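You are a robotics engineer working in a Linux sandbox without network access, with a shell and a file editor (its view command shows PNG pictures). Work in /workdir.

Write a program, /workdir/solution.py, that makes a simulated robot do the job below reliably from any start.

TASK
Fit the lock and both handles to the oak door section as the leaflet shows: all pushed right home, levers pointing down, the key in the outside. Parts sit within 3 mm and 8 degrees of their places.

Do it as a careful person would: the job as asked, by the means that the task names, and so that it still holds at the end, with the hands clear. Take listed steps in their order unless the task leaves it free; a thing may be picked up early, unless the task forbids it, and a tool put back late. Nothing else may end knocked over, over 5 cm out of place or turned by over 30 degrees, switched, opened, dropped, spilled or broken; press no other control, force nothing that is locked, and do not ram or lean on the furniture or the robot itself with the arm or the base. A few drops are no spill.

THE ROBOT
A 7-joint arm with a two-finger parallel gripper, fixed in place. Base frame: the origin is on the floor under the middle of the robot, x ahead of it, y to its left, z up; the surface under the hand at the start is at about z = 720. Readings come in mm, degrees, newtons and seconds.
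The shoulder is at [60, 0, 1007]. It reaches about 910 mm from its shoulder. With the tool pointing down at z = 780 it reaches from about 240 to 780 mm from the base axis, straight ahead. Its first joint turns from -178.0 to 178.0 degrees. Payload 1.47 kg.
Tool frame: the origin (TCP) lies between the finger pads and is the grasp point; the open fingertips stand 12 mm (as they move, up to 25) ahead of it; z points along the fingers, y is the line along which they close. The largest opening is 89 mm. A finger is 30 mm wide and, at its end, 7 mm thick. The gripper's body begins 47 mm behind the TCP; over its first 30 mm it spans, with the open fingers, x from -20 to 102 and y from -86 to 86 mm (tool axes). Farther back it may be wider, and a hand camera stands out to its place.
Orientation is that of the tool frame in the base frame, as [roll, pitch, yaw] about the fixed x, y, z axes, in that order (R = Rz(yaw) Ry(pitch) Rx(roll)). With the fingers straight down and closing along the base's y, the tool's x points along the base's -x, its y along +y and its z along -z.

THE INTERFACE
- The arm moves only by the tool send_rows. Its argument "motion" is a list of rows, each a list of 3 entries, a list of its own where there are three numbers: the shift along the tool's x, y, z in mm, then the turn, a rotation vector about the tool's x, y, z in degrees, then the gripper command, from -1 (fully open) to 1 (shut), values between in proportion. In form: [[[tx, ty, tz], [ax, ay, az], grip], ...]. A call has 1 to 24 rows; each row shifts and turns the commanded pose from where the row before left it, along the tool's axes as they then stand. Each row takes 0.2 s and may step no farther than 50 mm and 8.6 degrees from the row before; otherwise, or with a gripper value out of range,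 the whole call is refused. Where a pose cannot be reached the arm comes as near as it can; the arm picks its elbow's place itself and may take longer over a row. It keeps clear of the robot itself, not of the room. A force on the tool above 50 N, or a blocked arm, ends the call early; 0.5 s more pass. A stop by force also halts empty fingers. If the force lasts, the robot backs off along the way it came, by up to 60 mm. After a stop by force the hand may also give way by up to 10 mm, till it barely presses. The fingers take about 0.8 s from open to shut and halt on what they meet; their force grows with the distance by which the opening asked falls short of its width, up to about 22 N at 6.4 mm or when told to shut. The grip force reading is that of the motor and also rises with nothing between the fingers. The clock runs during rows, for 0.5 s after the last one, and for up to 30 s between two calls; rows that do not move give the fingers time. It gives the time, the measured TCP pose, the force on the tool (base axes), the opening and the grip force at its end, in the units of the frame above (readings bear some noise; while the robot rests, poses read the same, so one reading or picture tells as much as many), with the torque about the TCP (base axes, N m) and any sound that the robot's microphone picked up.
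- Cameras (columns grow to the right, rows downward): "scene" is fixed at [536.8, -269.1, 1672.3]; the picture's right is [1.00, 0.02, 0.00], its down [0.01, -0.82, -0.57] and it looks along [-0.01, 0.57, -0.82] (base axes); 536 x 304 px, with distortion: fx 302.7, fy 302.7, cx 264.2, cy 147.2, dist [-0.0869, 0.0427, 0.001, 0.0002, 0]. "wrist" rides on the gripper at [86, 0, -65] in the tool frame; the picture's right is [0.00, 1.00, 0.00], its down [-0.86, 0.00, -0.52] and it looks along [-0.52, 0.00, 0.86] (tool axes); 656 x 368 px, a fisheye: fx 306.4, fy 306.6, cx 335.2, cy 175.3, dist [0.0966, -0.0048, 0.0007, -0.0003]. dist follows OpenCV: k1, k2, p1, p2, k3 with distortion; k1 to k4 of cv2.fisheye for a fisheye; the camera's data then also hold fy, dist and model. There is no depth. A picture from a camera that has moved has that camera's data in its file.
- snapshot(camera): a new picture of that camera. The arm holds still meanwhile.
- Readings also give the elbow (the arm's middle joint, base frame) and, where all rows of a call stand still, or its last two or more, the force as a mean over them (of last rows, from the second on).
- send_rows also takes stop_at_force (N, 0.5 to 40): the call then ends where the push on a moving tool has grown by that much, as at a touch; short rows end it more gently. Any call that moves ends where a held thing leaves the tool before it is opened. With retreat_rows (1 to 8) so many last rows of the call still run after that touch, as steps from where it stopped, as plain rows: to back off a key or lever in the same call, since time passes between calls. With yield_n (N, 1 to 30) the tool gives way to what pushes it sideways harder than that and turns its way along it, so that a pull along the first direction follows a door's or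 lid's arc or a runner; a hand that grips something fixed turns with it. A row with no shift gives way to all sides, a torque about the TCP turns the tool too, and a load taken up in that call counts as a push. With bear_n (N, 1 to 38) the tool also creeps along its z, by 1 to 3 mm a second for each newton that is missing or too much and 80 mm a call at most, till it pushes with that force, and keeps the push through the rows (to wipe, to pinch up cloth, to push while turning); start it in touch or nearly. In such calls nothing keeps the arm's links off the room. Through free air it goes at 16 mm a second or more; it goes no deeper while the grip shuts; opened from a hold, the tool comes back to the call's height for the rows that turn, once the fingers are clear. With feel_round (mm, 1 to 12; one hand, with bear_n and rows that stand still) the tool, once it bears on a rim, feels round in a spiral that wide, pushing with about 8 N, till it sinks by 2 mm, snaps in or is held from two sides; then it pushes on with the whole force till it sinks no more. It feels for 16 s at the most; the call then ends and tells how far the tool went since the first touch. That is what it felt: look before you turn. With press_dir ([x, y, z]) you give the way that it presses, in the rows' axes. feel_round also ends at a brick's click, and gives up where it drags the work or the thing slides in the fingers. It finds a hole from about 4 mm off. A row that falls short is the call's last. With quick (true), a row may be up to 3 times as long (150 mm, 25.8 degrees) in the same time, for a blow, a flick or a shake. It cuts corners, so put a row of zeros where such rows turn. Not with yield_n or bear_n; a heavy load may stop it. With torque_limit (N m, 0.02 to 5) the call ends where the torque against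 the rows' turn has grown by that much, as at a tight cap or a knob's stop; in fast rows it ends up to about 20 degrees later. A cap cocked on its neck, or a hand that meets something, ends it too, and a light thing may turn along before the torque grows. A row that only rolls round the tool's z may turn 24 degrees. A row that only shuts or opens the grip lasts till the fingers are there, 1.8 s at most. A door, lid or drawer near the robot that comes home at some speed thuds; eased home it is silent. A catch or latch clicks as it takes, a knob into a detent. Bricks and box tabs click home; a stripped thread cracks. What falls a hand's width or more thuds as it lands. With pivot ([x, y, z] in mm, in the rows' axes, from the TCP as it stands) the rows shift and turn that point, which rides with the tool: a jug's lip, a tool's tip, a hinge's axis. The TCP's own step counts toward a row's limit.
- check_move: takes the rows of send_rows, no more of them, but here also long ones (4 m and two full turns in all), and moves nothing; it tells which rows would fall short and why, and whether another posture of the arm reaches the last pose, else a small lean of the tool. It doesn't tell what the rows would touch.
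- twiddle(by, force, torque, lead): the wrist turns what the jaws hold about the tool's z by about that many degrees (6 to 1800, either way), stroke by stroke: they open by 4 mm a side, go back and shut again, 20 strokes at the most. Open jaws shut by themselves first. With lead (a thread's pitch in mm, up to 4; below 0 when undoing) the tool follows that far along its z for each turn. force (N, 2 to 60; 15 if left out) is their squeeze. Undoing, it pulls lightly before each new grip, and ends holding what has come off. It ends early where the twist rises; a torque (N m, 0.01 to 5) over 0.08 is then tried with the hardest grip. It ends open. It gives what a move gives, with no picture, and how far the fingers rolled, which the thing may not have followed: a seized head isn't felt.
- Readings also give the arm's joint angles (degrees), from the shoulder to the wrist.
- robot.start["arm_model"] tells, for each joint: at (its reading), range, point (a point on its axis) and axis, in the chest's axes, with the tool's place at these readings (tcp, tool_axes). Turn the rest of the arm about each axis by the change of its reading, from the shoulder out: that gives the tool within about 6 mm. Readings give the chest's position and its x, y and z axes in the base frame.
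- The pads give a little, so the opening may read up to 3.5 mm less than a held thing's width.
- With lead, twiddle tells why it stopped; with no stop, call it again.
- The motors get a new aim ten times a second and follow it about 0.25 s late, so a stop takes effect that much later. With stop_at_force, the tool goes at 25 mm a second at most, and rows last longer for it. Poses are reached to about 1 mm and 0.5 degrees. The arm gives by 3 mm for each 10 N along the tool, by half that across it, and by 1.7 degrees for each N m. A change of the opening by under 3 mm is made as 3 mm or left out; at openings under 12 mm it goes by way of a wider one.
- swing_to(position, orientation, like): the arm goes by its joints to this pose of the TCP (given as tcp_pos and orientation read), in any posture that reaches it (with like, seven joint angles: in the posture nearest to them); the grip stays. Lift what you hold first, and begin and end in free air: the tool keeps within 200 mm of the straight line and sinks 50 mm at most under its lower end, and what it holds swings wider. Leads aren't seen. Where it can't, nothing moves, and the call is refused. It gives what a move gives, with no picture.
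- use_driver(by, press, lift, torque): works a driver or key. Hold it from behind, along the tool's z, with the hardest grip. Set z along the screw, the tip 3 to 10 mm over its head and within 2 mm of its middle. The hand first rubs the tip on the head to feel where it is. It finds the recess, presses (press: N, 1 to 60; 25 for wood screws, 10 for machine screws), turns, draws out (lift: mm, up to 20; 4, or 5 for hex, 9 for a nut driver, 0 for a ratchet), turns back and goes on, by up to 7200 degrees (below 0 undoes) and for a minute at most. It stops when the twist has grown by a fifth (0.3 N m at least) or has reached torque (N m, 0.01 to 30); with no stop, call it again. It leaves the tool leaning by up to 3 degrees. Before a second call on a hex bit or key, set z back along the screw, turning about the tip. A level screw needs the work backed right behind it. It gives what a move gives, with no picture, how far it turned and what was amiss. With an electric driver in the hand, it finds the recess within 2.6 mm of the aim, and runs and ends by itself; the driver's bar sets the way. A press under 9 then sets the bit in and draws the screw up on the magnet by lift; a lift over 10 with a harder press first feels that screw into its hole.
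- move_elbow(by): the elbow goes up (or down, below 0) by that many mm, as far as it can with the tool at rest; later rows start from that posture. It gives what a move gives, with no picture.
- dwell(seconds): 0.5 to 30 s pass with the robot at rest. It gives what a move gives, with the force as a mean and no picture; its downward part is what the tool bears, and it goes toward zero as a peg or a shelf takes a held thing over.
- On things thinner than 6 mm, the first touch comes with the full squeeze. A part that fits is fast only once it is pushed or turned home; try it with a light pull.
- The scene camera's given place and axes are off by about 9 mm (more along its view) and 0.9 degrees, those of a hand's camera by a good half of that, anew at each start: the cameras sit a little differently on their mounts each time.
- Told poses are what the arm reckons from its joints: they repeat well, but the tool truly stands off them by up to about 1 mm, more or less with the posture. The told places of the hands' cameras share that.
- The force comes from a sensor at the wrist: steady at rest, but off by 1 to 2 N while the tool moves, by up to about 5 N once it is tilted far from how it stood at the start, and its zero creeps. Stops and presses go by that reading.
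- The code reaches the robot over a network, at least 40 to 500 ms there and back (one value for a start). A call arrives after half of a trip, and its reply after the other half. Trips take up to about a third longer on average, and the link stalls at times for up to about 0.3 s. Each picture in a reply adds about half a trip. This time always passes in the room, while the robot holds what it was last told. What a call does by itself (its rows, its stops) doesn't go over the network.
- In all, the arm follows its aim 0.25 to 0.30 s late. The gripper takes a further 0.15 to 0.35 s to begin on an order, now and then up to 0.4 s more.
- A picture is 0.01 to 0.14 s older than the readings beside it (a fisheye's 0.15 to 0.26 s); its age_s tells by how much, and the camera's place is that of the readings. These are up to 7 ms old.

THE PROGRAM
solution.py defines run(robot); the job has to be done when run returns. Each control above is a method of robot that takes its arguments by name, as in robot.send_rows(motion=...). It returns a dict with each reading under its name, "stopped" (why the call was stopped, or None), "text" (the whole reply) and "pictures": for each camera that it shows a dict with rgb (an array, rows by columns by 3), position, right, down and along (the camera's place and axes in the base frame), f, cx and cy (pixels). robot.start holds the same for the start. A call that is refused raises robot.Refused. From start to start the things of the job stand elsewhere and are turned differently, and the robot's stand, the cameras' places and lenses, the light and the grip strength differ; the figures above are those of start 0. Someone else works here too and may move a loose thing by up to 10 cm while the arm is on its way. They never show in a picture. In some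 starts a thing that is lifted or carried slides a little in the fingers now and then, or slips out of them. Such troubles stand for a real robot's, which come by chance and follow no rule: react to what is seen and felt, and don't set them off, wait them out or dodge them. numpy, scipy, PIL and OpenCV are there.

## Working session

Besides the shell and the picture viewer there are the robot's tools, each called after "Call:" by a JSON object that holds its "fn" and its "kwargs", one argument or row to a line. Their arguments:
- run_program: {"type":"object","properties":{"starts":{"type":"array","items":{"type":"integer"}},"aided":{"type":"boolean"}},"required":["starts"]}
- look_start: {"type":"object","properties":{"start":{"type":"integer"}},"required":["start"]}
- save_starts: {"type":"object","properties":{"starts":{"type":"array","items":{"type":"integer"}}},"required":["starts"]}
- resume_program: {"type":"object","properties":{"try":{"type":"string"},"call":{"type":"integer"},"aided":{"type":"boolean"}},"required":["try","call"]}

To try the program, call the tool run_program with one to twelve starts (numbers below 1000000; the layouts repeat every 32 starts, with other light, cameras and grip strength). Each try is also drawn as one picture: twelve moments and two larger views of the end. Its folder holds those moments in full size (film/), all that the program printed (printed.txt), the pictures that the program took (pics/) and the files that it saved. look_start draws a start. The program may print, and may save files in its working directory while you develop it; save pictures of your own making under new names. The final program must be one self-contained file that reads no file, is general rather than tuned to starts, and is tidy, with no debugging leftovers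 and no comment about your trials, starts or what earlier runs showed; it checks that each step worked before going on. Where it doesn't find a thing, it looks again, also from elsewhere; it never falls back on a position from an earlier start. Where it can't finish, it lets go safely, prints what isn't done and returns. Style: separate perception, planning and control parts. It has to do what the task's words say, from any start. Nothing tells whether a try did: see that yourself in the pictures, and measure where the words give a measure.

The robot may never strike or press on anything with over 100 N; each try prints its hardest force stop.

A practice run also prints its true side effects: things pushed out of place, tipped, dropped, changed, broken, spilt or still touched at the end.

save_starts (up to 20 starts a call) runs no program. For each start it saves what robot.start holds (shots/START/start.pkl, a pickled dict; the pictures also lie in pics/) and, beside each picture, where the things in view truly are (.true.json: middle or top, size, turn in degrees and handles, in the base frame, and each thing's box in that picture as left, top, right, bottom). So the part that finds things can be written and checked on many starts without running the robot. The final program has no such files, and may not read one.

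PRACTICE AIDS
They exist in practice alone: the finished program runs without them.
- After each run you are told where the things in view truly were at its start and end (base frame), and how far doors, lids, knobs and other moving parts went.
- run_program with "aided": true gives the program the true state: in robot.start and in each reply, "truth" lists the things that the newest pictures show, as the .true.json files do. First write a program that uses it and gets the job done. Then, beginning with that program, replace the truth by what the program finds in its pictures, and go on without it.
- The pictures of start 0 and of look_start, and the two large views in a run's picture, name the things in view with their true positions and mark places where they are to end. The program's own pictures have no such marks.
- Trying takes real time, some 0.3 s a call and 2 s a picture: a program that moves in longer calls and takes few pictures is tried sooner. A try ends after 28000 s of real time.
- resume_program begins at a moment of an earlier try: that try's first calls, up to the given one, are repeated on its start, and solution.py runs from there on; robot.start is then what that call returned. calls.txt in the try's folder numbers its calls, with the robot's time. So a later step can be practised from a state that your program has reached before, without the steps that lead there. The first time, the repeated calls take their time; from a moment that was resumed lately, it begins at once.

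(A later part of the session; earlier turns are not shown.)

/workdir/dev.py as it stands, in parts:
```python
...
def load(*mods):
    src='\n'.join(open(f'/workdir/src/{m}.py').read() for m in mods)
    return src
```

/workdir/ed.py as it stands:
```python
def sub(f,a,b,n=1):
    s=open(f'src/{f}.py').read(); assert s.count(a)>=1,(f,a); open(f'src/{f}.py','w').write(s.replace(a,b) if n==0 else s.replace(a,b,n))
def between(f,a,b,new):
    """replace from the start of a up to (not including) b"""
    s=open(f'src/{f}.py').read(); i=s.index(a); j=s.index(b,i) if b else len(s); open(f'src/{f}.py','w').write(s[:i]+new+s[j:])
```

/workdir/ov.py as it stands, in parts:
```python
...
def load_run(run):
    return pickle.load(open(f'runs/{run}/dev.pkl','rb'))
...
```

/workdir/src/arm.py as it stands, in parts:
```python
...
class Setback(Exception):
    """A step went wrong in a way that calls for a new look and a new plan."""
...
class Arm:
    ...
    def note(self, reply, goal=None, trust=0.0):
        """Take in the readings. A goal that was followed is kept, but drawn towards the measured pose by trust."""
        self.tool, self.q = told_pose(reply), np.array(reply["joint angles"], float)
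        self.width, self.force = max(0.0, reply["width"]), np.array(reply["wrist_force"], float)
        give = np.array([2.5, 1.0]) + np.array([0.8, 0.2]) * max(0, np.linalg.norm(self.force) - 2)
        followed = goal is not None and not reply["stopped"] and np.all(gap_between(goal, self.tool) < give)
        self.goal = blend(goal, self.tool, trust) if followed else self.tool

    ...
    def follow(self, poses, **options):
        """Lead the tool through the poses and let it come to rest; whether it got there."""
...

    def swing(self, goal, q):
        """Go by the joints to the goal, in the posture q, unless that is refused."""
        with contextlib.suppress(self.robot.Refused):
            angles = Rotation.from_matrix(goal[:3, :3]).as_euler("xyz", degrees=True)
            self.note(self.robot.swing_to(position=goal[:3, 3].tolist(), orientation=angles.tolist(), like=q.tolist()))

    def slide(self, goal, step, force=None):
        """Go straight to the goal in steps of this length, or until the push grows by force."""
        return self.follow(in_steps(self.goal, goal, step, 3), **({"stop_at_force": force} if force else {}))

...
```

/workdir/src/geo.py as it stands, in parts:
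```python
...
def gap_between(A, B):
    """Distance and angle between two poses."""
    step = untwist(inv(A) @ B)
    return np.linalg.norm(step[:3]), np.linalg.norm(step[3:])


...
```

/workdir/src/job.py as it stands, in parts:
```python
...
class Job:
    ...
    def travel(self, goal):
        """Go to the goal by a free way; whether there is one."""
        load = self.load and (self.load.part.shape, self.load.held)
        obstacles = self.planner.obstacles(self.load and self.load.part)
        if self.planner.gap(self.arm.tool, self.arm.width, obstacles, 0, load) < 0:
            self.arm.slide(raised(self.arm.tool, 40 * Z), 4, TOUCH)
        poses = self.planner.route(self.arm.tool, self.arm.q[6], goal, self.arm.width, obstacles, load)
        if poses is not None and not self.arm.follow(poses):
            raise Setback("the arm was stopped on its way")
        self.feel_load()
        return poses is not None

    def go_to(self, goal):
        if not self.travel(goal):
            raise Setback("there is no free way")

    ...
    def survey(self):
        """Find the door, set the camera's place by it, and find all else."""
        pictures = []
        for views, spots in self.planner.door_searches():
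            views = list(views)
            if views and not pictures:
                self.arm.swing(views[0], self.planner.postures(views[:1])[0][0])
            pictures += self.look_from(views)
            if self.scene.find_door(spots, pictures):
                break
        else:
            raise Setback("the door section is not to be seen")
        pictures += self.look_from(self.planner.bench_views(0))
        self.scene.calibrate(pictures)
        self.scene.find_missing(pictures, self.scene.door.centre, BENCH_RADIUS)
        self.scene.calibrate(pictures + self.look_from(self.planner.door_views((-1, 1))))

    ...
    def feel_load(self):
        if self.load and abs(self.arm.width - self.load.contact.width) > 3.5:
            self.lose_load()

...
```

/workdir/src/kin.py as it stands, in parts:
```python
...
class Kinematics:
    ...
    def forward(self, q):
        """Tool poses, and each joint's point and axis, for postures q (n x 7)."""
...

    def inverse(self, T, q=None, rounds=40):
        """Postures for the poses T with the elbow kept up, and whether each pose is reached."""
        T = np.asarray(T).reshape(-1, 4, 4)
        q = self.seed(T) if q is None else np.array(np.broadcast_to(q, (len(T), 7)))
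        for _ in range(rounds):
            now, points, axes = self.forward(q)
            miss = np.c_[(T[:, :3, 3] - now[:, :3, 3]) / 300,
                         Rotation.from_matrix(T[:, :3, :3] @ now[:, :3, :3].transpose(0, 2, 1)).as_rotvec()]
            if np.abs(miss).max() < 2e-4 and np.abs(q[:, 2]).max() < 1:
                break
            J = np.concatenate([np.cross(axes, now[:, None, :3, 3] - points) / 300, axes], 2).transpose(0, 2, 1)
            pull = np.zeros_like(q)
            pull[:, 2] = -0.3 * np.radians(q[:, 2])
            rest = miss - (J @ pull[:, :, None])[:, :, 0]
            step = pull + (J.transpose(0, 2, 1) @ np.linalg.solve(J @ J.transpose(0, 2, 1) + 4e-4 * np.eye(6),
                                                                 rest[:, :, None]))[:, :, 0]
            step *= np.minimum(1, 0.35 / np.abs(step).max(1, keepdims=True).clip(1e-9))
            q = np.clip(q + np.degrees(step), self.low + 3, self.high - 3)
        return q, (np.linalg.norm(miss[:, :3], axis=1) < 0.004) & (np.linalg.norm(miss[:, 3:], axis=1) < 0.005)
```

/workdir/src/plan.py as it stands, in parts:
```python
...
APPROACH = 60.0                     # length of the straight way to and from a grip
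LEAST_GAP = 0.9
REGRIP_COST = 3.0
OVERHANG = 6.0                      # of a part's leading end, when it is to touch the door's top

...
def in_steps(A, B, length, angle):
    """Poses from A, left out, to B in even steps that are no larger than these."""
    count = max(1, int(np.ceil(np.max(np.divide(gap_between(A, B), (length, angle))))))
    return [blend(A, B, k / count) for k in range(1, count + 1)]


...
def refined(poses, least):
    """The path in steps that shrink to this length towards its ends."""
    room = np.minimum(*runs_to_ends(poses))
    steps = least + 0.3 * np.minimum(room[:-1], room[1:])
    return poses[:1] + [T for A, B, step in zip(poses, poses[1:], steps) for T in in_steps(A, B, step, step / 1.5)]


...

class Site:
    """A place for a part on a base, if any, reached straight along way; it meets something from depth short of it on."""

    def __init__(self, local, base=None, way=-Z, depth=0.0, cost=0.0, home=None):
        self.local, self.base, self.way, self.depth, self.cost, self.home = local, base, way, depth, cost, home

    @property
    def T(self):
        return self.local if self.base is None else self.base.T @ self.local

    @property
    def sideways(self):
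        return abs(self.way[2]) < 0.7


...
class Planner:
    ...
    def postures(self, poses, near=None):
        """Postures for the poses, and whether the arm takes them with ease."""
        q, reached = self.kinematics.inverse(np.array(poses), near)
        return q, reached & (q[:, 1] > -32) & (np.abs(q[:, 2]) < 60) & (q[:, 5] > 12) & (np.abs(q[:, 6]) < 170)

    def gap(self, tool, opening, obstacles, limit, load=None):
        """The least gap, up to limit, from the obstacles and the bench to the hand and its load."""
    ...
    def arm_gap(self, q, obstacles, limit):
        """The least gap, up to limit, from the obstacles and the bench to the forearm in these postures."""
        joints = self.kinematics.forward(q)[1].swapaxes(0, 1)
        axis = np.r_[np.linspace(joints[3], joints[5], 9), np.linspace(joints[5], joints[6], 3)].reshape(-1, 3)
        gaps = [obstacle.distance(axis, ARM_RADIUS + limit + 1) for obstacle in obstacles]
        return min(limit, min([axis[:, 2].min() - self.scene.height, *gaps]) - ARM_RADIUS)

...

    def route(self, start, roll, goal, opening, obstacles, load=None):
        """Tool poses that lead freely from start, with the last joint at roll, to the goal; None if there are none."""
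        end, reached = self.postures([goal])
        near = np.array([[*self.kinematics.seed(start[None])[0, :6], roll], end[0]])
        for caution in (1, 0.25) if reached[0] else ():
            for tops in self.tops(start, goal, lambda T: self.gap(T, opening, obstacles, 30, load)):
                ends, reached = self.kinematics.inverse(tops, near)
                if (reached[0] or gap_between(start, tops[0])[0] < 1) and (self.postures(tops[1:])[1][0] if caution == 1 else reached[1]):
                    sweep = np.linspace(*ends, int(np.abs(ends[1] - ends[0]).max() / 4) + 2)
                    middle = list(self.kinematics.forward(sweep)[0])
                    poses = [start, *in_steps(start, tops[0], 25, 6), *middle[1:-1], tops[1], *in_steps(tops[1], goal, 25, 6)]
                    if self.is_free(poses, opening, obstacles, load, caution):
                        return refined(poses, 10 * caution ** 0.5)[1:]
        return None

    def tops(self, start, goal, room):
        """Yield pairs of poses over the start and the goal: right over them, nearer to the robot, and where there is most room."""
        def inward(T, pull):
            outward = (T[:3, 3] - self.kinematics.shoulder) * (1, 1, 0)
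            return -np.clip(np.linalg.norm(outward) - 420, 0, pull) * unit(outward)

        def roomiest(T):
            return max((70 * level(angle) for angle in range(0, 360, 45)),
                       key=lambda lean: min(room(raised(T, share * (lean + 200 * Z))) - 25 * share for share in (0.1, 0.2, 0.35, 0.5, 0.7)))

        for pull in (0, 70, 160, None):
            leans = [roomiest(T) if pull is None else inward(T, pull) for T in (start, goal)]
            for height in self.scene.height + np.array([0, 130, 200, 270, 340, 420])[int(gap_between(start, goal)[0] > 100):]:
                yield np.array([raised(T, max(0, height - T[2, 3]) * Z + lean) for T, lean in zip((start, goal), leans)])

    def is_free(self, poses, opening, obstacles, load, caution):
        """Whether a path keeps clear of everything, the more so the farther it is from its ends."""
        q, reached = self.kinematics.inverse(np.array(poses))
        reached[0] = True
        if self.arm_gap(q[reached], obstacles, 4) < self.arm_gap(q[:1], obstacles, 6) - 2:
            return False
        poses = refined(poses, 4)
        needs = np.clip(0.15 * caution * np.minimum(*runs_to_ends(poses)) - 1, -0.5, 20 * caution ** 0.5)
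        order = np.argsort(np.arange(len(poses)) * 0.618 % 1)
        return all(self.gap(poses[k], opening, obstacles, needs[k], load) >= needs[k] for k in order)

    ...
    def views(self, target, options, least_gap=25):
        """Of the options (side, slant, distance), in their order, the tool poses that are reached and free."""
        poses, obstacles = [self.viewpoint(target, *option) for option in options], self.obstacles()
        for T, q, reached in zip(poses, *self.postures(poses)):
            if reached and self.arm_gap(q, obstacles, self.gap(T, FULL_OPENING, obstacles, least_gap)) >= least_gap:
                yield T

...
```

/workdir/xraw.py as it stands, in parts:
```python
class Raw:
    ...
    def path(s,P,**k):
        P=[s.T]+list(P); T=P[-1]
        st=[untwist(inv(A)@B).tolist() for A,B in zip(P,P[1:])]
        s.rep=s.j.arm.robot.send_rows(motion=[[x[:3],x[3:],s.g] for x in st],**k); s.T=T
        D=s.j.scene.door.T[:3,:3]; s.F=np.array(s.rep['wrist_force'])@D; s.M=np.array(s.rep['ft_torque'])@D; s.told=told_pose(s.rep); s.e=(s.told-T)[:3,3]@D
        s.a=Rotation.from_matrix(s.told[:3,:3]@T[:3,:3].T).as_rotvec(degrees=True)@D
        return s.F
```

```bash
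cd /workdir && cat src/shape.py src/models.py; cat sm lg lv fin.py rt.py lab.py
```

```text
# =============================================================================
# Shapes: convex solids, with the edges that a camera sees on them
# =============================================================================

ALONG_X = pose(np.c_[Y, Z, X])      # a sketch in (y, z), drawn out along x
ALONG_Y = pose(np.c_[X, Z, Y])      # a sketch in (x, z), drawn out along y
ALONG_Z = np.eye(4)                 # a sketch in (x, y), drawn out along z
GREY, YELLOW, RED = range(3)        # kinds of colour; oak and brass count as yellow
VIEW_DIRECTIONS = np.array([np.sqrt(1 - z * z) * level(137.5 * k) + z * Z
                            for k, z in enumerate(np.linspace(-0.995, 0.995, 200))])


def rectangle(a0, a1, b0, b1):
    return np.array([[a0, b0], [a1, b0], [a1, b1], [a0, b1]], float)


def arc(centre, radius, start=0.0, end=360.0, count=241):
    angles = np.radians(np.linspace(start, end, count))
    return np.array(centre) + radius * np.c_[np.cos(angles), np.sin(angles)]


def lift(sketch, height, plane):
    return apply(plane, np.c_[sketch, np.full(len(sketch), float(height))])


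def dotted(corners, spacing):
    """Evenly spaced points on a line through these corners, and its tangents there."""
    steps = np.diff(corners, axis=0)
    run = np.r_[0, np.cumsum(np.linalg.norm(steps, axis=1))]
    count = max(1, round(run[-1] / spacing))
    at = (np.arange(count) + 0.5) / count * run[-1]
    piece = np.searchsorted(run, at) - 1
    tangents = unit(steps[piece])
    return corners[piece] + tangents * (at - run[piece])[:, None], tangents


class Solid:
    """A convex outline drawn out from low to high."""

    def __init__(self, sketch, low, high, plane):
        sides = unit(np.roll(sketch, -1, 0) - sketch) @ np.array([[0.0, -1], [1, 0]])
        sides *= np.sign(np.sum(sides * (sketch - sketch.mean(0)), 1))[:, None]
        bottom, top = lift(sketch, low, plane), lift(sketch, high, plane)
        self.normals = np.r_[np.c_[sides, np.zeros(len(sides))], [-Z, Z]] @ plane[:3, :3].T
        self.offsets = -np.sum(self.normals * np.r_[bottom, bottom[:1], top[:1]], 1)
        self.corners = np.r_[bottom, top]
        self.centre = self.corners.mean(0)
        self.radius = np.linalg.norm(self.corners - self.centre, axis=1).max()
        self.edges = [np.array(ends) for k in range(len(sketch))
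                      for ends in ((bottom[k - 1], bottom[k]), (top[k - 1], top[k]), (bottom[k], top[k]))]

    @cached_property
    def outline(self):
        spacing = np.clip(self.radius / 8, 4, 10)
        return np.concatenate([self.corners] + [dotted(ends, spacing)[0] for ends in self.edges])

    def distance(self, points):
        """How far the points are from it at least; below zero inside."""
        return (self.normals @ points.T + self.offsets[:, None]).max(0)

    def hides(self, eye, rays, slack=0.25):
        """Which of the rays from the eye pass through it before they end."""
        rate = self.normals @ rays.T
        with np.errstate(divide="ignore", invalid="ignore"):
            at = -(self.normals @ eye + self.offsets + slack)[:, None] / rate
        return np.where(rate < 0, at, 0).max(0) < np.where(rate >= 0, at, 1).min(0)


class Shape:
    """Solids, and sample points on the edges that show in pictures."""

    def __init__(self, spacing=5.0):
        self.spacing, self.solids, self.rods, self.templates = spacing, [], [], {}
        self.points, self.tangents, self.probes = np.zeros((3, 0, 3))
        self.colours = np.zeros(0, int)

    def tint(self, colour, start, end, count=8):
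        """A row of points that show this colour from any side."""
        self.probes, self.colours = np.r_[self.probes, np.linspace(start, end, count)], np.r_[self.colours, [colour] * count]
        return self

    def line(self, corners, spacing=None):
        points, tangents = dotted(np.array(corners, float), spacing or self.spacing)
        self.points, self.tangents = np.r_[self.points, points], np.r_[self.tangents, tangents]
        return self

    def mark(self, sketch, height, plane=ALONG_Z, spacing=None):
        """A closed outline on a face."""
        return self.line(lift(np.r_[sketch, sketch[:1]], height, plane), spacing)

    def prism(self, sketch, low, high, plane=ALONG_Z, edges=True):
        self.solids.append(Solid(np.array(sketch, float), *sorted((low, high)), plane))
        for ends in self.solids[-1].edges if edges else ():
            self.line(ends)
        return self

    def box(self, x0, x1, y0, y1, z0, z1, edges=True):
        return self.prism(rectangle(x0, x1, y0, y1), z0, z1, edges=edges)

    def rod(self, centre, radius, low, high, plane, rims=(True, True)):
        """A round rod; where its sides show depends on the view."""
        self.prism(arc(centre, radius, count=17)[:-1], low, high, plane, edges=False)
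        for height in itertools.compress((low, high), rims):
            self.mark(arc(centre, radius), height, plane)
        self.rods.append((plane @ shift(*centre, 0), radius, low, high))
        return self

    @cached_property
    def outline(self):
        return np.concatenate([solid.outline for solid in self.solids])

    @cached_property
    def centre(self):
        return (self.outline.min(0) + self.outline.max(0)) / 2

    @cached_property
    def radius(self):
        return np.linalg.norm(self.outline - self.centre, axis=1).max()

    @cached_property
    def spheres(self):
        return np.array([[*solid.centre, solid.radius] for solid in self.solids])

    def edges(self, eye):
        """Edge points and their tangents for an eye at this place."""
        points, tangents = [self.points], [self.tangents]
        for plane, radius, low, high in self.rods:
            local = apply(inv(plane), eye)
            spread = np.degrees(np.arccos(min(1.0, radius / max(np.hypot(*local[:2]), 1e-6))))
            for side in (-spread, spread):
                ends = apply(plane, radius * level(heading(local) + side) + np.outer((low, high), Z))
                on_side, along = dotted(ends, self.spacing)
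                points.append(on_side)
                tangents.append(along)
        return np.concatenate(points), np.concatenate(tangents)

    def template(self, view, count=64):
        """A fixed number of the edge points that show from one of the VIEW_DIRECTIONS, with their tangents."""
        if view not in self.templates:
            eye = self.centre + 400 * VIEW_DIRECTIONS[view]
            points, tangents = self.edges(eye)
            shown = np.flatnonzero(~self.hides(eye, points) & (np.abs(tangents @ VIEW_DIRECTIONS[view]) < 0.9))
            self.templates[view] = np.stack([points, tangents])[:, shown[np.linspace(0, len(shown) - 1, count).astype(int)]]
        return self.templates[view]

    def hides(self, eye, points):
        """Which of the points lie behind a solid, seen from the eye."""
        hidden, rays = np.zeros(len(points), bool), points - eye
        towards = self.spheres[:, :3] - eye
        near = (unit(rays) @ towards.T) ** 2 > (towards ** 2).sum(1) - self.spheres[:, 3] ** 2
        for k in np.flatnonzero(near.any(0)):
            hidden[near[:, k]] |= self.solids[k].hides(eye, rays[near[:, k]])
        return hidden

    def distance(self, points, limit):
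        """How near the points come to the solids, if nearer than limit."""
        points = points[np.linalg.norm(points - self.centre, axis=1) < self.radius + limit]
        near = cdist(points, self.spheres[:, :3]) < self.spheres[:, 3] + max(limit, 0)
        return min([limit] + [self.solids[k].distance(points[near[:, k]]).min() for k in np.flatnonzero(near.any(0))])


class Thing:
    """A shape at a pose."""

    def __init__(self, shape, T):
        self.shape, self.T = shape, T

    @property
    def centre(self):
        return apply(self.T, self.shape.centre)

    def hides(self, eye, points):
        local = inv(self.T)
        return self.shape.hides(apply(local, eye), apply(local, points))

    def distance(self, points, limit):
        return self.shape.distance(apply(inv(self.T), points), limit)

    def clearance(self, other, limit):
        """The gap to another thing, if less than limit; below zero where they overlap."""
        if np.linalg.norm(self.centre - other.centre) > self.shape.radius + other.shape.radius + limit:
            return limit
        limit = self.distance(apply(other.T, other.shape.outline), limit)
        return other.distance(apply(self.T, self.shape.outline), limit)
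# =============================================================================
# Models of the hand and of the things on the bench
# =============================================================================

FULL_OPENING = 88.8
BOARD_THICKNESS = 8.6
DOOR_HEIGHT = 190.0                 # from the bench to the door's upper edge


def fingertip(opening):
    """How far the fingertips stand ahead of the TCP; they swing on an arc."""
    return np.sqrt(55.0 ** 2 - (opening / 2 - 9) ** 2) - 30


def add_fingers(shape, opening):
    tip, pad = fingertip(opening), opening / 2
    for side in (-1, 1):
        shape.box(-15, 15, side * pad, side * (pad + 7.5), tip - 42, tip, edges=False)
        shape.box(-10.5, 10.5, side * (pad + 3), side * (pad + 13), tip - 42, tip - 11, edges=False)
        link = np.array([[pad + 3, tip - 44], [pad + 21, tip - 38], [pad + 50, tip - 68], [pad + 50, tip - 88], [10, -85]])
        shape.prism(link * (side, 1), -15, 15, ALONG_X, edges=False)
    return shape


@lru_cache(maxsize=None)
def fingers_shape(opening):
    return add_fingers(Shape(), opening)


@lru_cache(maxsize=None)
def hand_shape(opening):
    """The whole hand; all but the fingers is some mm oversize."""
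    shape = add_fingers(Shape(), opening)
    shape.box(-25, 25, -57, 57, -85, -44, edges=False).box(-42, 42, -54, 54, -160, -80, edges=False)
    shape.box(-63, -30, -30, 30, -130, -80, edges=False)
    shape.prism(arc((0, 0), 48, count=9)[:-1], -300, -160, edges=False)
    return shape.prism([[30, -142], [121, -113], [121, -57], [67, -57], [30, -112]], -20, 20, ALONG_Y, edges=False)


def keyhole(centre, radius, end, half):
    """The profile of a lock cylinder, its stem towards -x."""
    neck = np.degrees(np.arcsin(half / radius))
    return np.r_[arc(centre, radius, neck - 180, 180 - neck), [[end, centre[1] + half], [end, centre[1] - half]]]


def door_shape():
    """Origin on the upper edge; x towards the spindle's end, y from the outside to the inside."""
    shape = Shape(5).tint(YELLOW, (-110, 0, -20), (110, 0, -20), 16)
    shape.box(-119.7, 119.7, -22.1, 22.1, -115.2, 0).box(-120, 120, -22, 22, -180, -115, edges=False)
    shape.box(-135, 135, -64.8, 64.8, -DOOR_HEIGHT, -179.5).mark(rectangle(-95.5, 95.5, -11.2, 11.2), 0)
    for side in (-1, 1):
        for outline in (arc((36, -50), 8.7), arc((17, -50), 3.25), arc((55, -50), 3.25), keyhole((-30, -50), 9.2, -55.3, 5.75)):
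            shape.mark(outline, side * 22.1, ALONG_Y, 2.5)
        shape.mark(rectangle(-65.3, 5.3, -106.5, -88), side * 22.1, ALONG_Y)
        gusset = np.array([[22.1, -89.9], [31.9, -89.9], [60.5, -179.5], [22.1, -179.5]]) * (side, 1)
        shape.prism(gusset, 89.7, 112.2, ALONG_X).prism(gusset, -112.2, -89.7, ALONG_X)
    return shape


def board_shape(row):
    """A parts board with a lever block and two disc slots in a row at this y; origin on its top."""
    shape = Shape(5).tint(YELLOW, (-140, 0, 0), (140, 0, 0)).tint(YELLOW, (-60, -80, 0), (-60, 80, 0))
    shape.box(-154.8, 154.8, -89.9, 89.9, -BOARD_THICKNESS, 0).box(-124.8, -85.1, row - 19.8, row + 19.8, 0, 56.5)
    shape.mark(arc((-105, row), 10.3, 22.5, 382.5, 9), 56.5, spacing=2.5)
    for x in (20, 110):
        shape.box(x - 30.1, x + 30.1, row - 13.2, row + 13.2, 0, 12.2).mark(rectangle(x - 21.9, x + 21.9, row - 5.2, row + 5.2), 12.2)
    return shape


def lock_board_shape():
    return board_shape(-45).box(-49.7, 109.9, 33.8, 66.8, 0, 28).mark(rectangle(-40.8, 101, 42.2, 58.4), 28)


def cylinder_board_shape():
    shape = board_shape(45).box(-44, -26, -56, -28, 0, 14.5, edges=False)
    for x0, x1, y in ((19, 61, -60), (19, 61, -20), (98, 128, -60), (98, 128, 0)):
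        shape.box(x0, x1, y - 4, y + 4, 0, 17.5, edges=False)
    return shape


def leaflet_shape(depth, height):
    """A leaflet on its stand; origin on the bench, the printed side towards -y."""
    foot, top = -depth / 2, depth / 2 - 37
    shape = Shape(8).tint(GREY, (-200, 0, 1), (200, 0, 1))
    shape.prism([[foot, 0], [top, height], [top + 3, height - 2], [foot + 4, 0]], -210, 210, ALONG_X, edges=False)
    shape.box(-210, 210, foot, -foot, 0, 1.5, edges=False)
    shape.line([[-210, foot, 2], [-210, top, height], [210, top, height], [210, foot, 2], [-210, foot, 2]])
    shape.line([[-210, foot + 6, 2], [-210, -foot, 2], [210, -foot, 2], [210, foot + 6, 2]])
    rib = [[-foot - 10, 2], [foot + 0.72 * (top - foot) + 4, 0.72 * height], [foot + 5, 2]]
    for x in (-126, 126):
        shape.prism(rib, x - 1, x + 1, ALONG_X, edges=False).line(lift(np.array(rib[:2]), x, ALONG_X))
    return shape


def lock_shape():
    """Origin on the middle of the faceplate, the latch towards +x."""
    shape = Shape(4).tint(GREY, (-76, 0, -1), (-46, 0, -1), 5).tint(GREY, (4, 0, -1), (22, 0, -1), 5).tint(GREY, (66, 0, -1), (76, 0, -1), 2)
    shape.tint(YELLOW, (38, 1, 5), (50, 1, 5), 6).box(-94.7, 94.7, -11, 11, -2.5, 0).box(-69.8, 69.8, -6.5, 6.5, -74, -2.5)
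    shape.prism([[-6.3, 0], [6.3, 0], [6.3, 12.7], [2.5, 12.7]], 32, 56.2, ALONG_X).mark(rectangle(-38, -4.3, -4.9, 4.9), 0)
    return shape.mark(arc((-83.2, 0), 2.9), 0, spacing=2).mark(arc((83.2, 0), 2.9), 0, spacing=2)


def cylinder_shape():
    """Origin in the middle of the round part, the stem towards -x."""
    shape = Shape(2).tint(YELLOW, (-12, -25, 0), (-12, 25, 0), 16)
    shape.rod((0, 0), 8.27, -32.8, 32.8, ALONG_Y).box(-24.6, -6.7, -32.8, 32.8, -4.87, 4.87)
    for side in (-1, 1):
        shape.line(lift(arc((0, 0), 8.27, -140, 140), side * 4.7, ALONG_Y))
        shape.mark(rectangle(-6.25, 2.3, -1.1, 1.1), side * 32.8, ALONG_Y, 1)
    return shape


def spindle_shape():
    shape = Shape(4).tint(GREY, (0, -48, 0), (0, 48, 0), 12)
    section = np.concatenate([np.array([[4, -3.2], [4, 3.2]]) @ turn(Z, angle)[:2, :2].T for angle in range(0, 360, 90)])
    shape.prism(section, -53.8, 53.8, ALONG_Y, edges=False).box(-2.9, 2.9, -54.9, 54.9, -2.9, 2.9, edges=False)
    for plane, side in itertools.product((ALONG_Z, ALONG_Z @ turn(Y, 90)), (-1, 1)):
        shape.mark(rectangle(-3.2, 3.2, -53.8, 53.8), side * 4, plane)
    for side in (-1, 1):
        shape.mark(rectangle(-2.9, 2.9, -2.9, 2.9), side * 54.9, ALONG_Y, 2)
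    return shape


def plate_shape():
    shape = Shape(2.5).tint(GREY, (-12, 0, 15), (12, 0, 15), 6).tint(GREY, (-12, 0, -15), (12, 0, -15), 6)
    shape.rod((0, 0), 24.7, -4.8, 4.8, ALONG_Y)
    for y in (-4.8, 4.8):
        shape.mark(keyhole((7.6, 0), 9.45, -17, 6), y, ALONG_Y)
    return shape


def rose_shape():
    """Origin on the face that meets the door, the pegs towards +y."""
    shape = Shape(2.5).tint(GREY, (-12, -5, 15), (12, -5, 15), 6).tint(GREY, (-12, -5, -15), (12, -5, -15), 6)
    shape.rod((0, 0), 24.7, -9.8, 0, ALONG_Y)
    for x in (-19.2, 19.2):
        shape.rod((x, 0), 2.75, 0, 12.4, ALONG_Y)
    return shape.mark(arc((0, 0), 7.1), 0, ALONG_Y).mark(arc((0, 0), 7.1), -9.8, ALONG_Y)


def lever_shape():
    """Origin at the socket's mouth, which faces +y; the grip points along -z."""
    shape = Shape(3).tint(GREY, (0, -6, 0), (0, -50, 0), 5).tint(GREY, (0, -46.6, -12), (0, -46.6, -108), 10)
    shape.rod((0, 0), 9.3, -58.3, 0, ALONG_Y).rod((0, -46.6), 9.1, -114.5, -9.3, ALONG_Z, (True, False))
    return shape.mark(rectangle(-4.4, 4.4, -4.4, 4.4), 0, ALONG_Y, 2)


def key_shape():
    """Origin at the shoulder, the blade towards +y."""
    corners = (((7, -5.5), 0), ((-7, -5.5), 90), ((-7, -21.4), 180), ((7, -21.4), 270))
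    bow = np.concatenate([arc(centre, 5.45, angle, angle + 90, 4) for centre, angle in corners])
    shape = Shape(2).tint(RED, (-7, -6, 0), (-7, -21, 0)).tint(RED, (7, -6, 0), (7, -21, 0)).prism(bow, -3.9, 3.9, edges=False)
    for z in (-3.9, 3.9):
        shape.mark(bow, z).mark(arc((0, -19.7), 2.1), z)
    shape.box(-4.3, 4.4, 0, 25.4, -1, 1, edges=False).line([[4.5, 0, 0], [4.5, 4, 0]])
    return shape.line([[-4.3, 0, 0], [-4.3, 22.4, 0], [0, 25.4, 0]])
#!/bin/bash
# summary of runs: sm PREFIX
for d in runs/$1_start*; do echo "## $d $(tail -1 $d/log.txt)"; grep "SETBACK\|SLID\|Traceback\|Error\|stop:\|LOST \['\|NONE" $d/log.txt | sed 's/; the commanded.*F \[/ [/; s/ held [0-9.]* w[0-9.]* \[[^]]*\]//' | cut -c1-${W:-110} | head -${N:-14}; done
#!/bin/bash
# lg RUN [from [to]] [pattern to drop]
grep -v "${4:-confirm\|reg \|held\|anchor}" runs/$1/log.txt | awk -F'[][]' -v a=${2:-0} -v b=${3:-99999} '$2>=a && $2<=b' | cut -c1-${W:-200}
#!/bin/bash
./lg "$@" | sed 's/keyhol[01] [^ ]* [^ ]*//g; s/rose[01] [^ ]* [^ ]*//g; s/lock0 [^ ]* [^ ]*//g; s/cylind0 [^ ]* [^ ]*//g; s/  */ /g' | cut -c1-170
# last true pose of each part against its home, in the door frame
from ov import *
for d in sorted(glob.glob(f'runs/{sys.argv[1]}_start*')):
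    D=pickle.load(open(d+'/dev.pkl','rb')); S=[s for s in D['shots'] if s['state']['items']]
    if not S: continue
    door=S[-1]['state']['items'][0][1]; last={}
    for s in S:
        for t in s['truth']:
            for kind in PARTS:
                if NAMES[kind.name]==t['name']:
                    for k,h in enumerate(kind.homes):
                        e=apply(inv(door),t['centre'])-apply(h,kind.shape.centre)
                        if np.linalg.norm(e)<25: last[kind.name[:4]+str(k)]=(e,t['tilt'],s['call'])
    print(d[5:],' '.join(f"{n}:{np.linalg.norm(e):.1f}"+(f"[{e[0]:.1f},{e[1]:.1f},{e[2]:.1f}|t{t}]" if np.linalg.norm(e)>2 or 3<t<177 else '') for n,(e,t,c) in last.items()))
from ov import *
def at(run,call):
    D=load_run(run); s=[s for s in D['shots'] if s['call']==call][0]; st=dict(s['state'],bench=D['states'][max(k for k in D['states'] if k<=call)]['bench'])
    D['states'][call]=st; sc,pl,st=scene_at(D,call); part=s['held'] and sc.items[s['held'][0]]
    return D,s,sc,pl,part
def why(pl,start,goal,width,ob,load,roll=None):
    q=pl.postures([start]); print('start',q,'gap',pl.gap(start,width,ob,30,load),'goal',pl.postures([goal]),pl.gap(goal,width,ob,30,load))
    f=pl.is_free
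    def g(poses,opening,obstacles,load,c):
        q,r=pl.kinematics.inverse(np.array(poses)); P=refined(poses,4); needs=np.clip(0.15*c*np.minimum(*runs_to_ends(P))-1,-0.5,20*c**.5)
        gs=np.array([pl.gap(T,opening,obstacles,25,load) for T in P]); k=np.argmin(gs-needs)
        print(c,len(poses),'arm',round(pl.arm_gap(q[r],obstacles,30),1),'worst',k,len(P),round(gs[k],1),round(needs[k],1),P[k][:3,3]); return f(poses,opening,obstacles,load,c)
    pl.is_free=g; print(pl.route(start,q[0][0][6] if roll is None else roll,goal,width,ob,load) is not None)
from dev import *
import time
from mont import mont
MODS=['geo','shape','models','cam','fit','kinds','scene','kin','grips','plan']
exec(load(*MODS))
np.set_printoptions(suppress=True,linewidth=170,precision=2)
NOMINAL=twist([86.2,0,-64.3,-24.38,-24.35,87.6])
def pictures(run,mount=None):
    S=pickle.load(open(f'runs/{run}/shots.pkl','rb')); m=Mount(NOMINAL.copy() if mount is None else mount)
    return [Picture(s,s['T'],s['width'],m) for s in S],S
def draw(p,things,scale=2,crop=None,others=(),label=''):
    im=cv2.resize(np.ascontiguousarray(p.rgb[:,:,::-1]),None,fx=scale,fy=scale,interpolation=cv2.INTER_CUBIC)
    for t in things:
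        e=Edges(p,t,list(things)+list(others),2)
        if not len(e.points): continue
        w,tr=e.misses(1.0)
        for o,k in zip(e.origin,tr):
            cv2.circle(im,tuple((((o+0.5)*scale-0.5)*16).astype(int)),16,(0,255,0) if k>0.35 else (0,0,255),-1,cv2.LINE_AA,4)
    if crop is not None: im=np.ascontiguousarray(im[int(max(0,crop[1])*scale):int(crop[3]*scale),int(max(0,crop[0])*scale):int(crop[2]*scale)])
    if label and im.size: cv2.putText(im,str(label),(4,16),0,0.55,(0,255,255),2)
    return im
def truths(S):
    seen={}
    for s in S:
        for t in s.get('truth') or []: seen[(t['name'],tuple(t['centre']))]=t
    return list(seen.values())

NAMES={'lock':'sash lock','cylinder':'lock cylinder','spindle':'square spindle','keyhole plate':'keyhole plate','rose':'lever rose','lever':'steel lever','key':'door key'}
def err(item,TR):
    return min([np.linalg.norm(item.centre-x['centre']) for x in TR if x['name']==NAMES.get(item.kind.name,item.kind.name)] or [-1])
ALL={k.name+str(i):k for i,k in enumerate((DOOR,)+BOARDS+LEAFLETS+PARTS)}
def dump(sc,mount,f): pickle.dump(([( [n for n in ALL if ALL[n] is i.kind][0],i.T,i.support) for i in sc.items],sc.bench,mount.T),open(f,'wb'))
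def undump(f):
    it,b,M=pickle.load(open(f,'rb')); sc=Scene(); sc.bench=b
    for n,T,s in it: i=Item(ALL[n],T); i.support=s; sc.items.append(i)
    sc.door=sc.items[0]; sc.put_up_walls(); return sc,M

KIN=Kinematics(pickle.load(open('/workdir/shots/0/start.pkl','rb')))
```

```bash
cd /workdir && ls runs | tail -30 | tr '\n' ' '; echo; grep -h "SETBACK\|stop:" runs/04[0-2]_start*/log.txt | grep -v "F F" | cut -c1-190 | head -50; cat ov.py tt.py ed.py
```

```text
026_start0 027_start0 028_start0 029_start0 030_start0 031_start0 032_start0 033_start1 033_start2 033_start3 033_start5 034_start1 035_start1 036_start1 037_start1 037_start2 037_start3 037_start4 037_start5 037_start6 038_start6 039_start6 040_start6 041_start3 042_start0 042_start3 042_start5 042_start7 042_start8 042_start9 
[61]    stop: row 18: the held thing left the tool; the commanded pose is now the measured one F [-0.1  0.3  0.1] ['heard: thud']
[61] SETBACK the arm was stopped on its way
[61] SETBACK the lock slipped from the fingers
[99]    stop: row 8: the held thing left the tool; the commanded pose is now the measured one F [ 0.1 -0.1  0.6] []
[99] SETBACK the lock does not come up
[404] SETBACK the keyhole plate slipped from the fingers
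[405]    stop: row 1: the held thing left the tool; the commanded pose is now the measured one F [-0.4  0.5 -0.3] []
[405] SETBACK the arm was stopped on its way
[501]    stop: row 3: the arm was blocked; the commanded pose is now the measured one F [-0.5  1.6  1. ] []
[636]    stop: row 5: the held thing left the tool; the commanded pose is now the measured one F [0.1 0.4 0. ] ['heard: thud']
[636] SETBACK the keyhole plate slipped from the fingers
[657] SETBACK the arm was stopped on its way
[658] SETBACK the arm was stopped on its way
[659] SETBACK the arm was stopped on its way
[660] SETBACK the arm was stopped on its way
[661] SETBACK the arm was stopped on its way
[662] SETBACK the arm was stopped on its way
[564]    stop: row 2: it sank and bears again, or is held from two sides; the commanded pose is now the measured one F [ 0.3 -0.2 -1.1] []
[662]    stop: row 4: the held thing left the tool; the commanded pose is now the measured one F [-0.5  0.4 -0.3] []
[663] SETBACK the lever slipped from the fingers
[858] SETBACK the lever doesn't stay put in the fingers
[953]    stop: None F [ 0.  -0.3 -0.1] ['heard: thud']
[1001] SETBACK something is not where it was
[1011] SETBACK there is no way to take the lever
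[1022] SETBACK there is no way to take the lever
[1033] SETBACK there is no way to take the lever
[1044] SETBACK there is no way to take the lever
[1055] SETBACK there is no way to take the lever
[1066] SETBACK there is no way to take the lever
[1077] SETBACK there is no way to take the lever
[1087] SETBACK there is no way to take the lever
[1098] SETBACK there is no way to take the lever
[1104] SETBACK there is no way to take the lever
[387] SETBACK there is no way to take the rose
[462]    stop: row 2: it sank and bears again, or is held from two sides; the commanded pose is now the measured one F [-2.1  0.4 -0.9] []
[616]    stop: row 9: the held thing left the tool; the commanded pose is now the measured one F [-0.6  1.3  0.1] ['heard: thud']
[616] SETBACK the arm was stopped on its way
[616] SETBACK the lever slipped from the fingers
[716]    stop: row 9: the held thing left the tool; the commanded pose is now the measured one F [-0.9  1.3  0.2] ['heard: thud']
[716] SETBACK the arm was stopped on its way
[716] SETBACK the lever slipped from the fingers
[773] SETBACK the lever does not go in
from lab import *
from PIL import Image
kw_off=os.environ.get("OFF",0)
ALLK=(DOOR,)+BOARDS+LEAFLETS+PARTS
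def load_run(run):
    return pickle.load(open(f'runs/{run}/dev.pkl','rb'))
def shot(run,D,call,after=True):
    """picture at this call, scene as of the next picture (after) or before"""
    k=[s['call'] for s in D['shots']].index(call); s=D['shots'][k]
    st=D['shots'][k+1]['state'] if after and k+1<len(D['shots']) else s['state']
    sc=Scene()
    for kk,T,su,h in st['items']: i=Item(ALLK[kk],T); i.support=su; i.home=h; sc.items.append(i)
    sc.door=sc.items[0] if sc.items else None
    f=sorted(glob.glob(f'runs/{run}/pics/*_wrist.png'),key=lambda n:int(os.path.basename(n).split('_')[0])); f=f[len(f)-len(D['shots'])+k-int(kw_off):]
    p=Picture(dict(s,rgb=np.array(Image.open(f[0]).convert('RGB'))),s['T'],s['width'],Mount(st['mount']))
    part=None
    if s['held']:
        h=D['shots'][k+1]['held'] if after and k+1<len(D['shots']) and D['shots'][k+1]['held'] else s['held']
        part=sc.items[h[0]]; part.T=s['T']@h[1]
    return p,sc,part,s
if __name__=='__main__':
    run=sys.argv[1]; D=load_run(run); kw=dict(a.split('=') for a in sys.argv[2:] if '=' in a); ims=[]
    for c in [int(a) for a in sys.argv[2:] if '=' not in a]:
        p,sc,part,s=shot(run,D,c,kw.get('after','1')=='1')
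        crop=eval(kw.get('crop','None'))
        ims.append(draw(p,[] if 'plain' in kw else sc.items,float(kw.get('scale',1)),crop,label=c))
    n=int(kw.get('cols',2)); ims+=[0*ims[0]]*(-len(ims)%n)
    cv2.imwrite('ov.png',np.vstack([np.hstack(ims[i:i+n]) for i in range(0,len(ims),n)]))
def scene_at(D,call):
    st=D['states'][call]; sc=Scene(); sc.bench=st['bench']
    for kk,T,su,h in st['items']: i=Item(ALLK[kk],T); i.support=su; i.home=h; sc.items.append(i)
    sc.door=sc.items[0]; sc.put_up_walls()
    return sc,Planner(Kinematics(D['start']),Mount(st['mount']),sc),st
# truth of named things in the door frame through a run
from ov import *
run=sys.argv[1]; D=load_run(run); names=sys.argv[2].split(','); last={}
door=[s for s in D['shots'] if s['state']['items']][-1]['state']['items'][0][1]
for s in D['shots']:
    out=[]
    for t in s['truth']:
        if any(n in t['name'] for n in names):
            c=apply(inv(door),t['centre'])
            if np.abs(c).max()<140:
                key=(t['name'],c[1]>0 and 'spindle' not in t['name'] and 'cyl' not in t['name']); v=(tuple(c.round(1)),t['yaw'],t['tilt'],tuple(t['foot_top_z']))
                if last.get(key)!=v: last[key]=v; out.append(f"{t['name'][-7:]} {c.round(1)} y{t['yaw']:.0f} t{t['tilt']} {t['foot_top_z']}")
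    if out: print(s['call'],' | '.join(out))
def sub(f,a,b,n=1):
    s=open(f'src/{f}.py').read(); assert s.count(a)>=1,(f,a); open(f'src/{f}.py','w').write(s.replace(a,b) if n==0 else s.replace(a,b,n))
def between(f,a,b,new):
    """replace from the start of a up to (not including) b"""
    s=open(f'src/{f}.py').read(); i=s.index(a); j=s.index(b,i) if b else len(s); open(f'src/{f}.py','w').write(s[:i]+new+s[j:])
```

```bash
cd /workdir && python3 - <<'E'
from ov import *
# where were the natural drops?
for d in sorted(glob.glob('runs/0[34]*_start*')):
    if not os.path.exists(d+'/log.txt'): continue
    L=open(d+'/log.txt').read().split('\n')
    for i,l in enumerate(L):
        if 'left the tool' in l:
            c=int(l[1:l.index(']')]); pk=[int(x[1:x.index(']')]) for x in L[:i] if 'picked' in x or 'confirm' in x][-1]
            C=open(d+'/calls.txt').read().split('\n')
            print(d[5:],c,pk,l[l.index('row'):][:8],'|',[x[:100] for x in C if x.split() and x.split()[0].strip(':.') in (str(c),str(pk))])
E
head -c 600 runs/042_start5/calls.txt; grep -n "swing" runs/042_start5/calls.txt | head
```

```text
033_start2 447 443 row 13:  | ['443 1001.8 s snapshot', '447 1009.4 s send_rows']
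033_start2 1165 1164 row 24:  | ['1164 2596.5 s snapshot', '1165 2602.3 s send_rows']
037_start2 1051 1047 row 9: t | ['1047 2601.8 s snapshot', '1051 2607.4 s send_rows']
037_start4 288 284 row 13:  | ['284 640.1 s snapshot', '288 646.1 s send_rows']
037_start4 380 376 row 13:  | ['376 833.4 s snapshot', '380 839.8 s send_rows']
037_start4 472 468 row 13:  | ['468 1027.6 s snapshot', '472 1033.6 s send_rows']
037_start4 745 744 row 23:  | ['744 1636.0 s snapshot', '745 1641.5 s send_rows']
037_start5 630 626 row 9: t | ['626 1621.3 s snapshot', '630 1627.9 s send_rows']
042_start3 61 60 row 18:  | ['60 203.4 s snapshot', '61 208.2 s send_rows']
042_start3 99 95 row 8: t | ['95 313.4 s snapshot', '99 319.8 s send_rows']
042_start3 405 400 row 1: t | ['400 1069.7 s snapshot', '405 1078.4 s send_rows']
042_start3 636 621 row 5: t | ['621 1628.7 s snapshot', '636 1656.3 s send_rows']
042_start5 662 649 row 4: t | ['649 1643.7 s snapshot', '662 1670.0 s send_rows']
042_start9 616 614 row 9: t | ['614 1331.1 s snapshot', '616 1339.2 s send_rows']
042_start9 716 715 row 9: t | ['715 1562.7 s snapshot', '716 1565.1 s send_rows']
1 3.7 s swing_to
2 5.5 s send_rows
3 6.0 s snapshot
4 11.0 s send_rows
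5 11.5 s snapshot
6 16.6 s send_rows
7 17.2 s snapshot
8 24.8 s send_rows
9 25.3 s snapshot
10 30.4 s send_rows
11 30.9 s snapshot
12 36.1 s send_rows
13 36.6 s snapshot
14 41.7 s send_rows
15 42.2 s snapshot
16 46.3 s send_rows
17 46.8 s snapshot
18 51.8 s send_rows
19 52.3 s snapshot
20 57.8 s send_rows
21 58.2 s snapshot
22 63.1 s send_rows
23 63.6 s snapshot
24 99.7 s send_rows
25 104.3 s send_rows
26 104.8 s snapshot
27 108.7 s send_rows
28 109.1 s snapshot
29 115.2 s send_rows
30 120.7 s send_rows
31 121.2 s snapshot
1:1 3.7 s swing_to
```

```bash
cd /workdir && python3 - <<'E'
from ov import *
for r in ('042_start0','042_start3','042_start7'):
    D=load_run(r); S=D['shots']
    print(r,' '.join(f"{s['q'][2]:.0f}{'*' if s['held'] else ''}" for k,s in enumerate(S) if k==0 or abs(s['q'][2]-S[k-1]['q'][2])>4))
E
```

```text
042_start0 2 -12 -24 -3 10 5 -3 -17 -31 -20 1 -5 -24 -4 5 -6 -4 -14 -7 -36 -13 5 -14 -19 -8 -35 -7 8 18* 15 -5 5 33 25 13 19 50 35 4 16 48 6 14* 17 44 33 10 18 39 27 20* 20 34 44 48 38* 47 33 11 48 75 67 61 67* 82* 78* 59 64 87 91* 50* 42* 98 60 68 72 46 26 40 51 84* 80* 48 75 81 79 83* 71* 82* 70* 47 97 59 24 49 59 38 52* 99 63 55 100 63
042_start3 1 -11 -23 -59 -34 -9 9 -12 -50 -90 -40 -48 -30 -26 -21 5 -9 -46 -26 -5 18 10 -25 -52 -39 -14 -8 -43 -20 -13 13 -1 14 -6* -4 -29 -4 4 -22 -16* -33 -18 -2 4 -6* 7 13 -2 -19* -14 -7 -34 -23 -13 -3 -11 -33 -15 13* 8 28 20 1 -94 -122 -128 -102* -47* -56 -39 -31 -51 -39* -28 -23 -51 -30 -1 18 8 -18 -62 -69 -88 -72 -50 -44 -47* -39* -62 -35 -9 9 -13 -51 -92
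042_start7 1 -11 -24 -9 11 20 9 2 -23 -65 -29 -5 -17 -41 -29 2 10 -4 7 23 -12 1* -4 -31 1 12 18 8* 17 31 45 40 47* 92 49 22 28 35 9 22* 41 29 38 31 26 34 36* 48* 44 62 103 76 65 60 72* 63* 67 87 74 66 70* 86 74 68 72* 85* 75* 96 54 59 66 86 80 88* 77* 60* 67 102 63 123 105 116 112 107 121* 91* 74* 91* 74* 120 138 81 71 92 52 46 50* 71* 62 66 101 62 99 59
```

```bash
cd /workdir && python3 - <<'E'
from ed import *
between('plan','    def route(self','    def tops(self','''    def route(self, start, posture, goal, opening, obstacles, load=None):
        """Legs that lead freely from start, in this posture, to the goal; None if there are none."""
        end, reached = self.postures([goal])
        for caution in (1, 0.25) if reached[0] else ():
            for tops in self.tops(start, goal, lambda T: self.gap(T, opening, obstacles, 30, load)):
                (first, last), reached = self.kinematics.inverse(tops, np.r_[[posture], end], tuck=(0, 0.3))
                if (reached[0] or gap_between(start, tops[0])[0] < 1) and (self.postures(tops[1:])[1][0] if caution == 1 else reached[1]):
                    sweep = np.linspace(first, last, int(np.abs(last - first).max() / 4) + 2)
                    rise, descent = [start, *in_steps(start, tops[0], 25, 6)], [tops[1], *in_steps(tops[1], goal, 25, 6)]
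                    poses = [*rise, *self.kinematics.forward(sweep)[0][1:-1], *descent]
                    if self.is_free(poses, sweep, opening, obstacles, load, caution):
                        if load is None and len(sweep) > 5:
                            return self.legs(rise, sweep, descent, 10 * caution ** 0.5)
                        return [Leg(refined(poses, 10 * caution ** 0.5)[1:])]
        return None

    def legs(self, rise, sweep, descent, step):
        """A way up, across and down as legs; the sweep is cut into swings so short that they hardly bulge."""
        across = [*self.kinematics.forward(sweep)[0][:-1], descent[0]]
        pieces = np.array_split(np.arange(1, len(sweep)), int(np.abs(sweep[-1] - sweep[0])[:6].max() / LONGEST_SWING) + 1)
        up, down = ([Leg(refined(poses, step)[1:])] if gap_between(poses[0], poses[-1])[0] > 1 else [] for poses in (rise, descent))
        return [*up, *(Leg([across[k] for k in piece], sweep[piece[-1]]) for piece in pieces), *down]

''')
sub('plan','''    def is_free(self, poses, opening, obstacles, load, caution):''','''    def is_free(self, poses, sweep, opening, obstacles, load, caution):''')
sub('plan','''        if self.arm_gap(q[reached], obstacles, 4) < self.arm_gap(q[:1], obstacles, 6) - 2:''','''        if self.arm_gap(np.r_[q[reached], sweep], obstacles, 4) < self.arm_gap(np.r_[q[:1], sweep[:1]], obstacles, 6) - 2:''')
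sub('plan','''class Site:''','''class Leg:
    """A piece of a way: tool poses to follow and, if the arm may swing there instead, the posture at its end."""

    def __init__(self, poses, posture=None):
        self.poses, self.posture = poses, posture


class Site:''')
sub('plan','''LEAST_GAP = 0.9
''','''LEAST_GAP = 0.9
LONGEST_SWING = 50.0                # degrees, of any joint but the last
''')
sub('kin','''    def inverse(self, T, q=None, rounds=40):
        """Postures for the poses T with the elbow kept up, and whether each pose is reached."""''','''    def inverse(self, T, q=None, tuck=0.3, rounds=40):
        """Postures near q for the poses T, and whether each pose is reached; tuck tells how firmly the elbow is drawn up."""''')
sub('kin','''            pull[:, 2] = -0.3 * np.radians(q[:, 2])''','''            pull[:, 2] = -np.radians(q[:, 2]) * tuck''')
sub('kin','''np.abs(q[:, 2]).max() < 1:''','''np.abs(q[:, 2] * tuck).max() < 0.3:''')
between('arm','    def swing(self','    def slide(self','''    def go(self, leg):
        """Go along a leg: by the joints if it gives a posture and that isn't refused; whether the tool got there."""
        if leg.posture is not None:
            goal = leg.poses[-1]
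            angles = Rotation.from_matrix(goal[:3, :3]).as_euler("xyz", degrees=True)
            with contextlib.suppress(self.robot.Refused):
                self.note(self.robot.swing_to(position=goal[:3, 3].tolist(), orientation=angles.tolist(), like=leg.posture.tolist()))
                return gap_between(self.tool, goal)[0] < 20
        return self.follow(leg.poses)

''')
between('job','        poses = self.planner.route(','    def go_to','''        legs = self.planner.route(self.arm.tool, self.arm.q, goal, self.arm.width, obstacles, load)
        arrived = legs is not None and all(map(self.arm.go, legs))
        self.feel_load()
        if legs is not None and not arrived:
            raise Setback("the arm was stopped on its way")
        return arrived

''')
sub('job','''            views = list(views)
            if views and not pictures:
                self.arm.swing(views[0], self.planner.postures(views[:1])[0][0])
''','')
E
python3 - <<'E'
import pickle
for s in range(0,32,3):
    st=pickle.load(open(f'/workdir/shots/{s}/start.pkl','rb')); print(s,st['tcp_pos'],st['orientation'],st['joint angles'])
E
```

```text
0 [310.2, 427.3, 1129.7] [-180.0, 0.0, 180.0] [58.0, 5.0, 1.8, 84.2, -0.2, 90.8, -120.2]
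3 [392.9, 304.9, 1148.5] [180.0, 0.0, 179.9] [42.0, -3.1, 0.4, 90.5, 0.0, 92.6, -137.4]
6 [376.4, 344.1, 1124.0] [-180.0, 0.0, -179.9] [45.0, -1.0, 2.4, 92.3, 0.0, 88.7, -132.7]
9 [74.7, 452.5, 1094.7] [180.0, 0.0, 180.0] [86.3, -4.9, 1.8, 101.4, 0.1, 83.5, -92.0]
12 [372.2, 382.5, 1127.5] [180.0, 0.0, 179.9] [50.7, 4.6, 0.1, 85.1, 0.0, 90.4, -129.2]
15 [333.1, 320.9, 1131.3] [-180.0, 0.0, -180.0] [48.1, -9.7, 1.3, 100.4, 0.2, 89.3, -130.6]
18 [385.7, -64.6, 1104.7] [180.0, -0.1, 179.9] [-82.5, -47.3, 43.3, 118.1, 30.6, 98.7, 135.3]
21 [218.0, -340.6, 1142.2] [-180.0, 0.0, -180.0] [-65.0, -18.0, -0.1, 106.4, 0.0, 91.7, 114.9]
24 [390.6, -26.4, 1137.2] [-180.0, 0.0, 179.9] [-80.3, -47.1, 42.9, 111.6, 31.0, 104.4, 140.6]
27 [223.4, 326.7, 1116.5] [180.0, 0.0, 179.9] [62.8, -21.0, 0.5, 113.3, 0.2, 87.7, -116.7]
30 [269.3, 389.3, 1145.5] [-179.9, 0.0, -179.9] [60.1, -5.0, 1.6, 93.1, 0.1, 92.0, -118.4]
```

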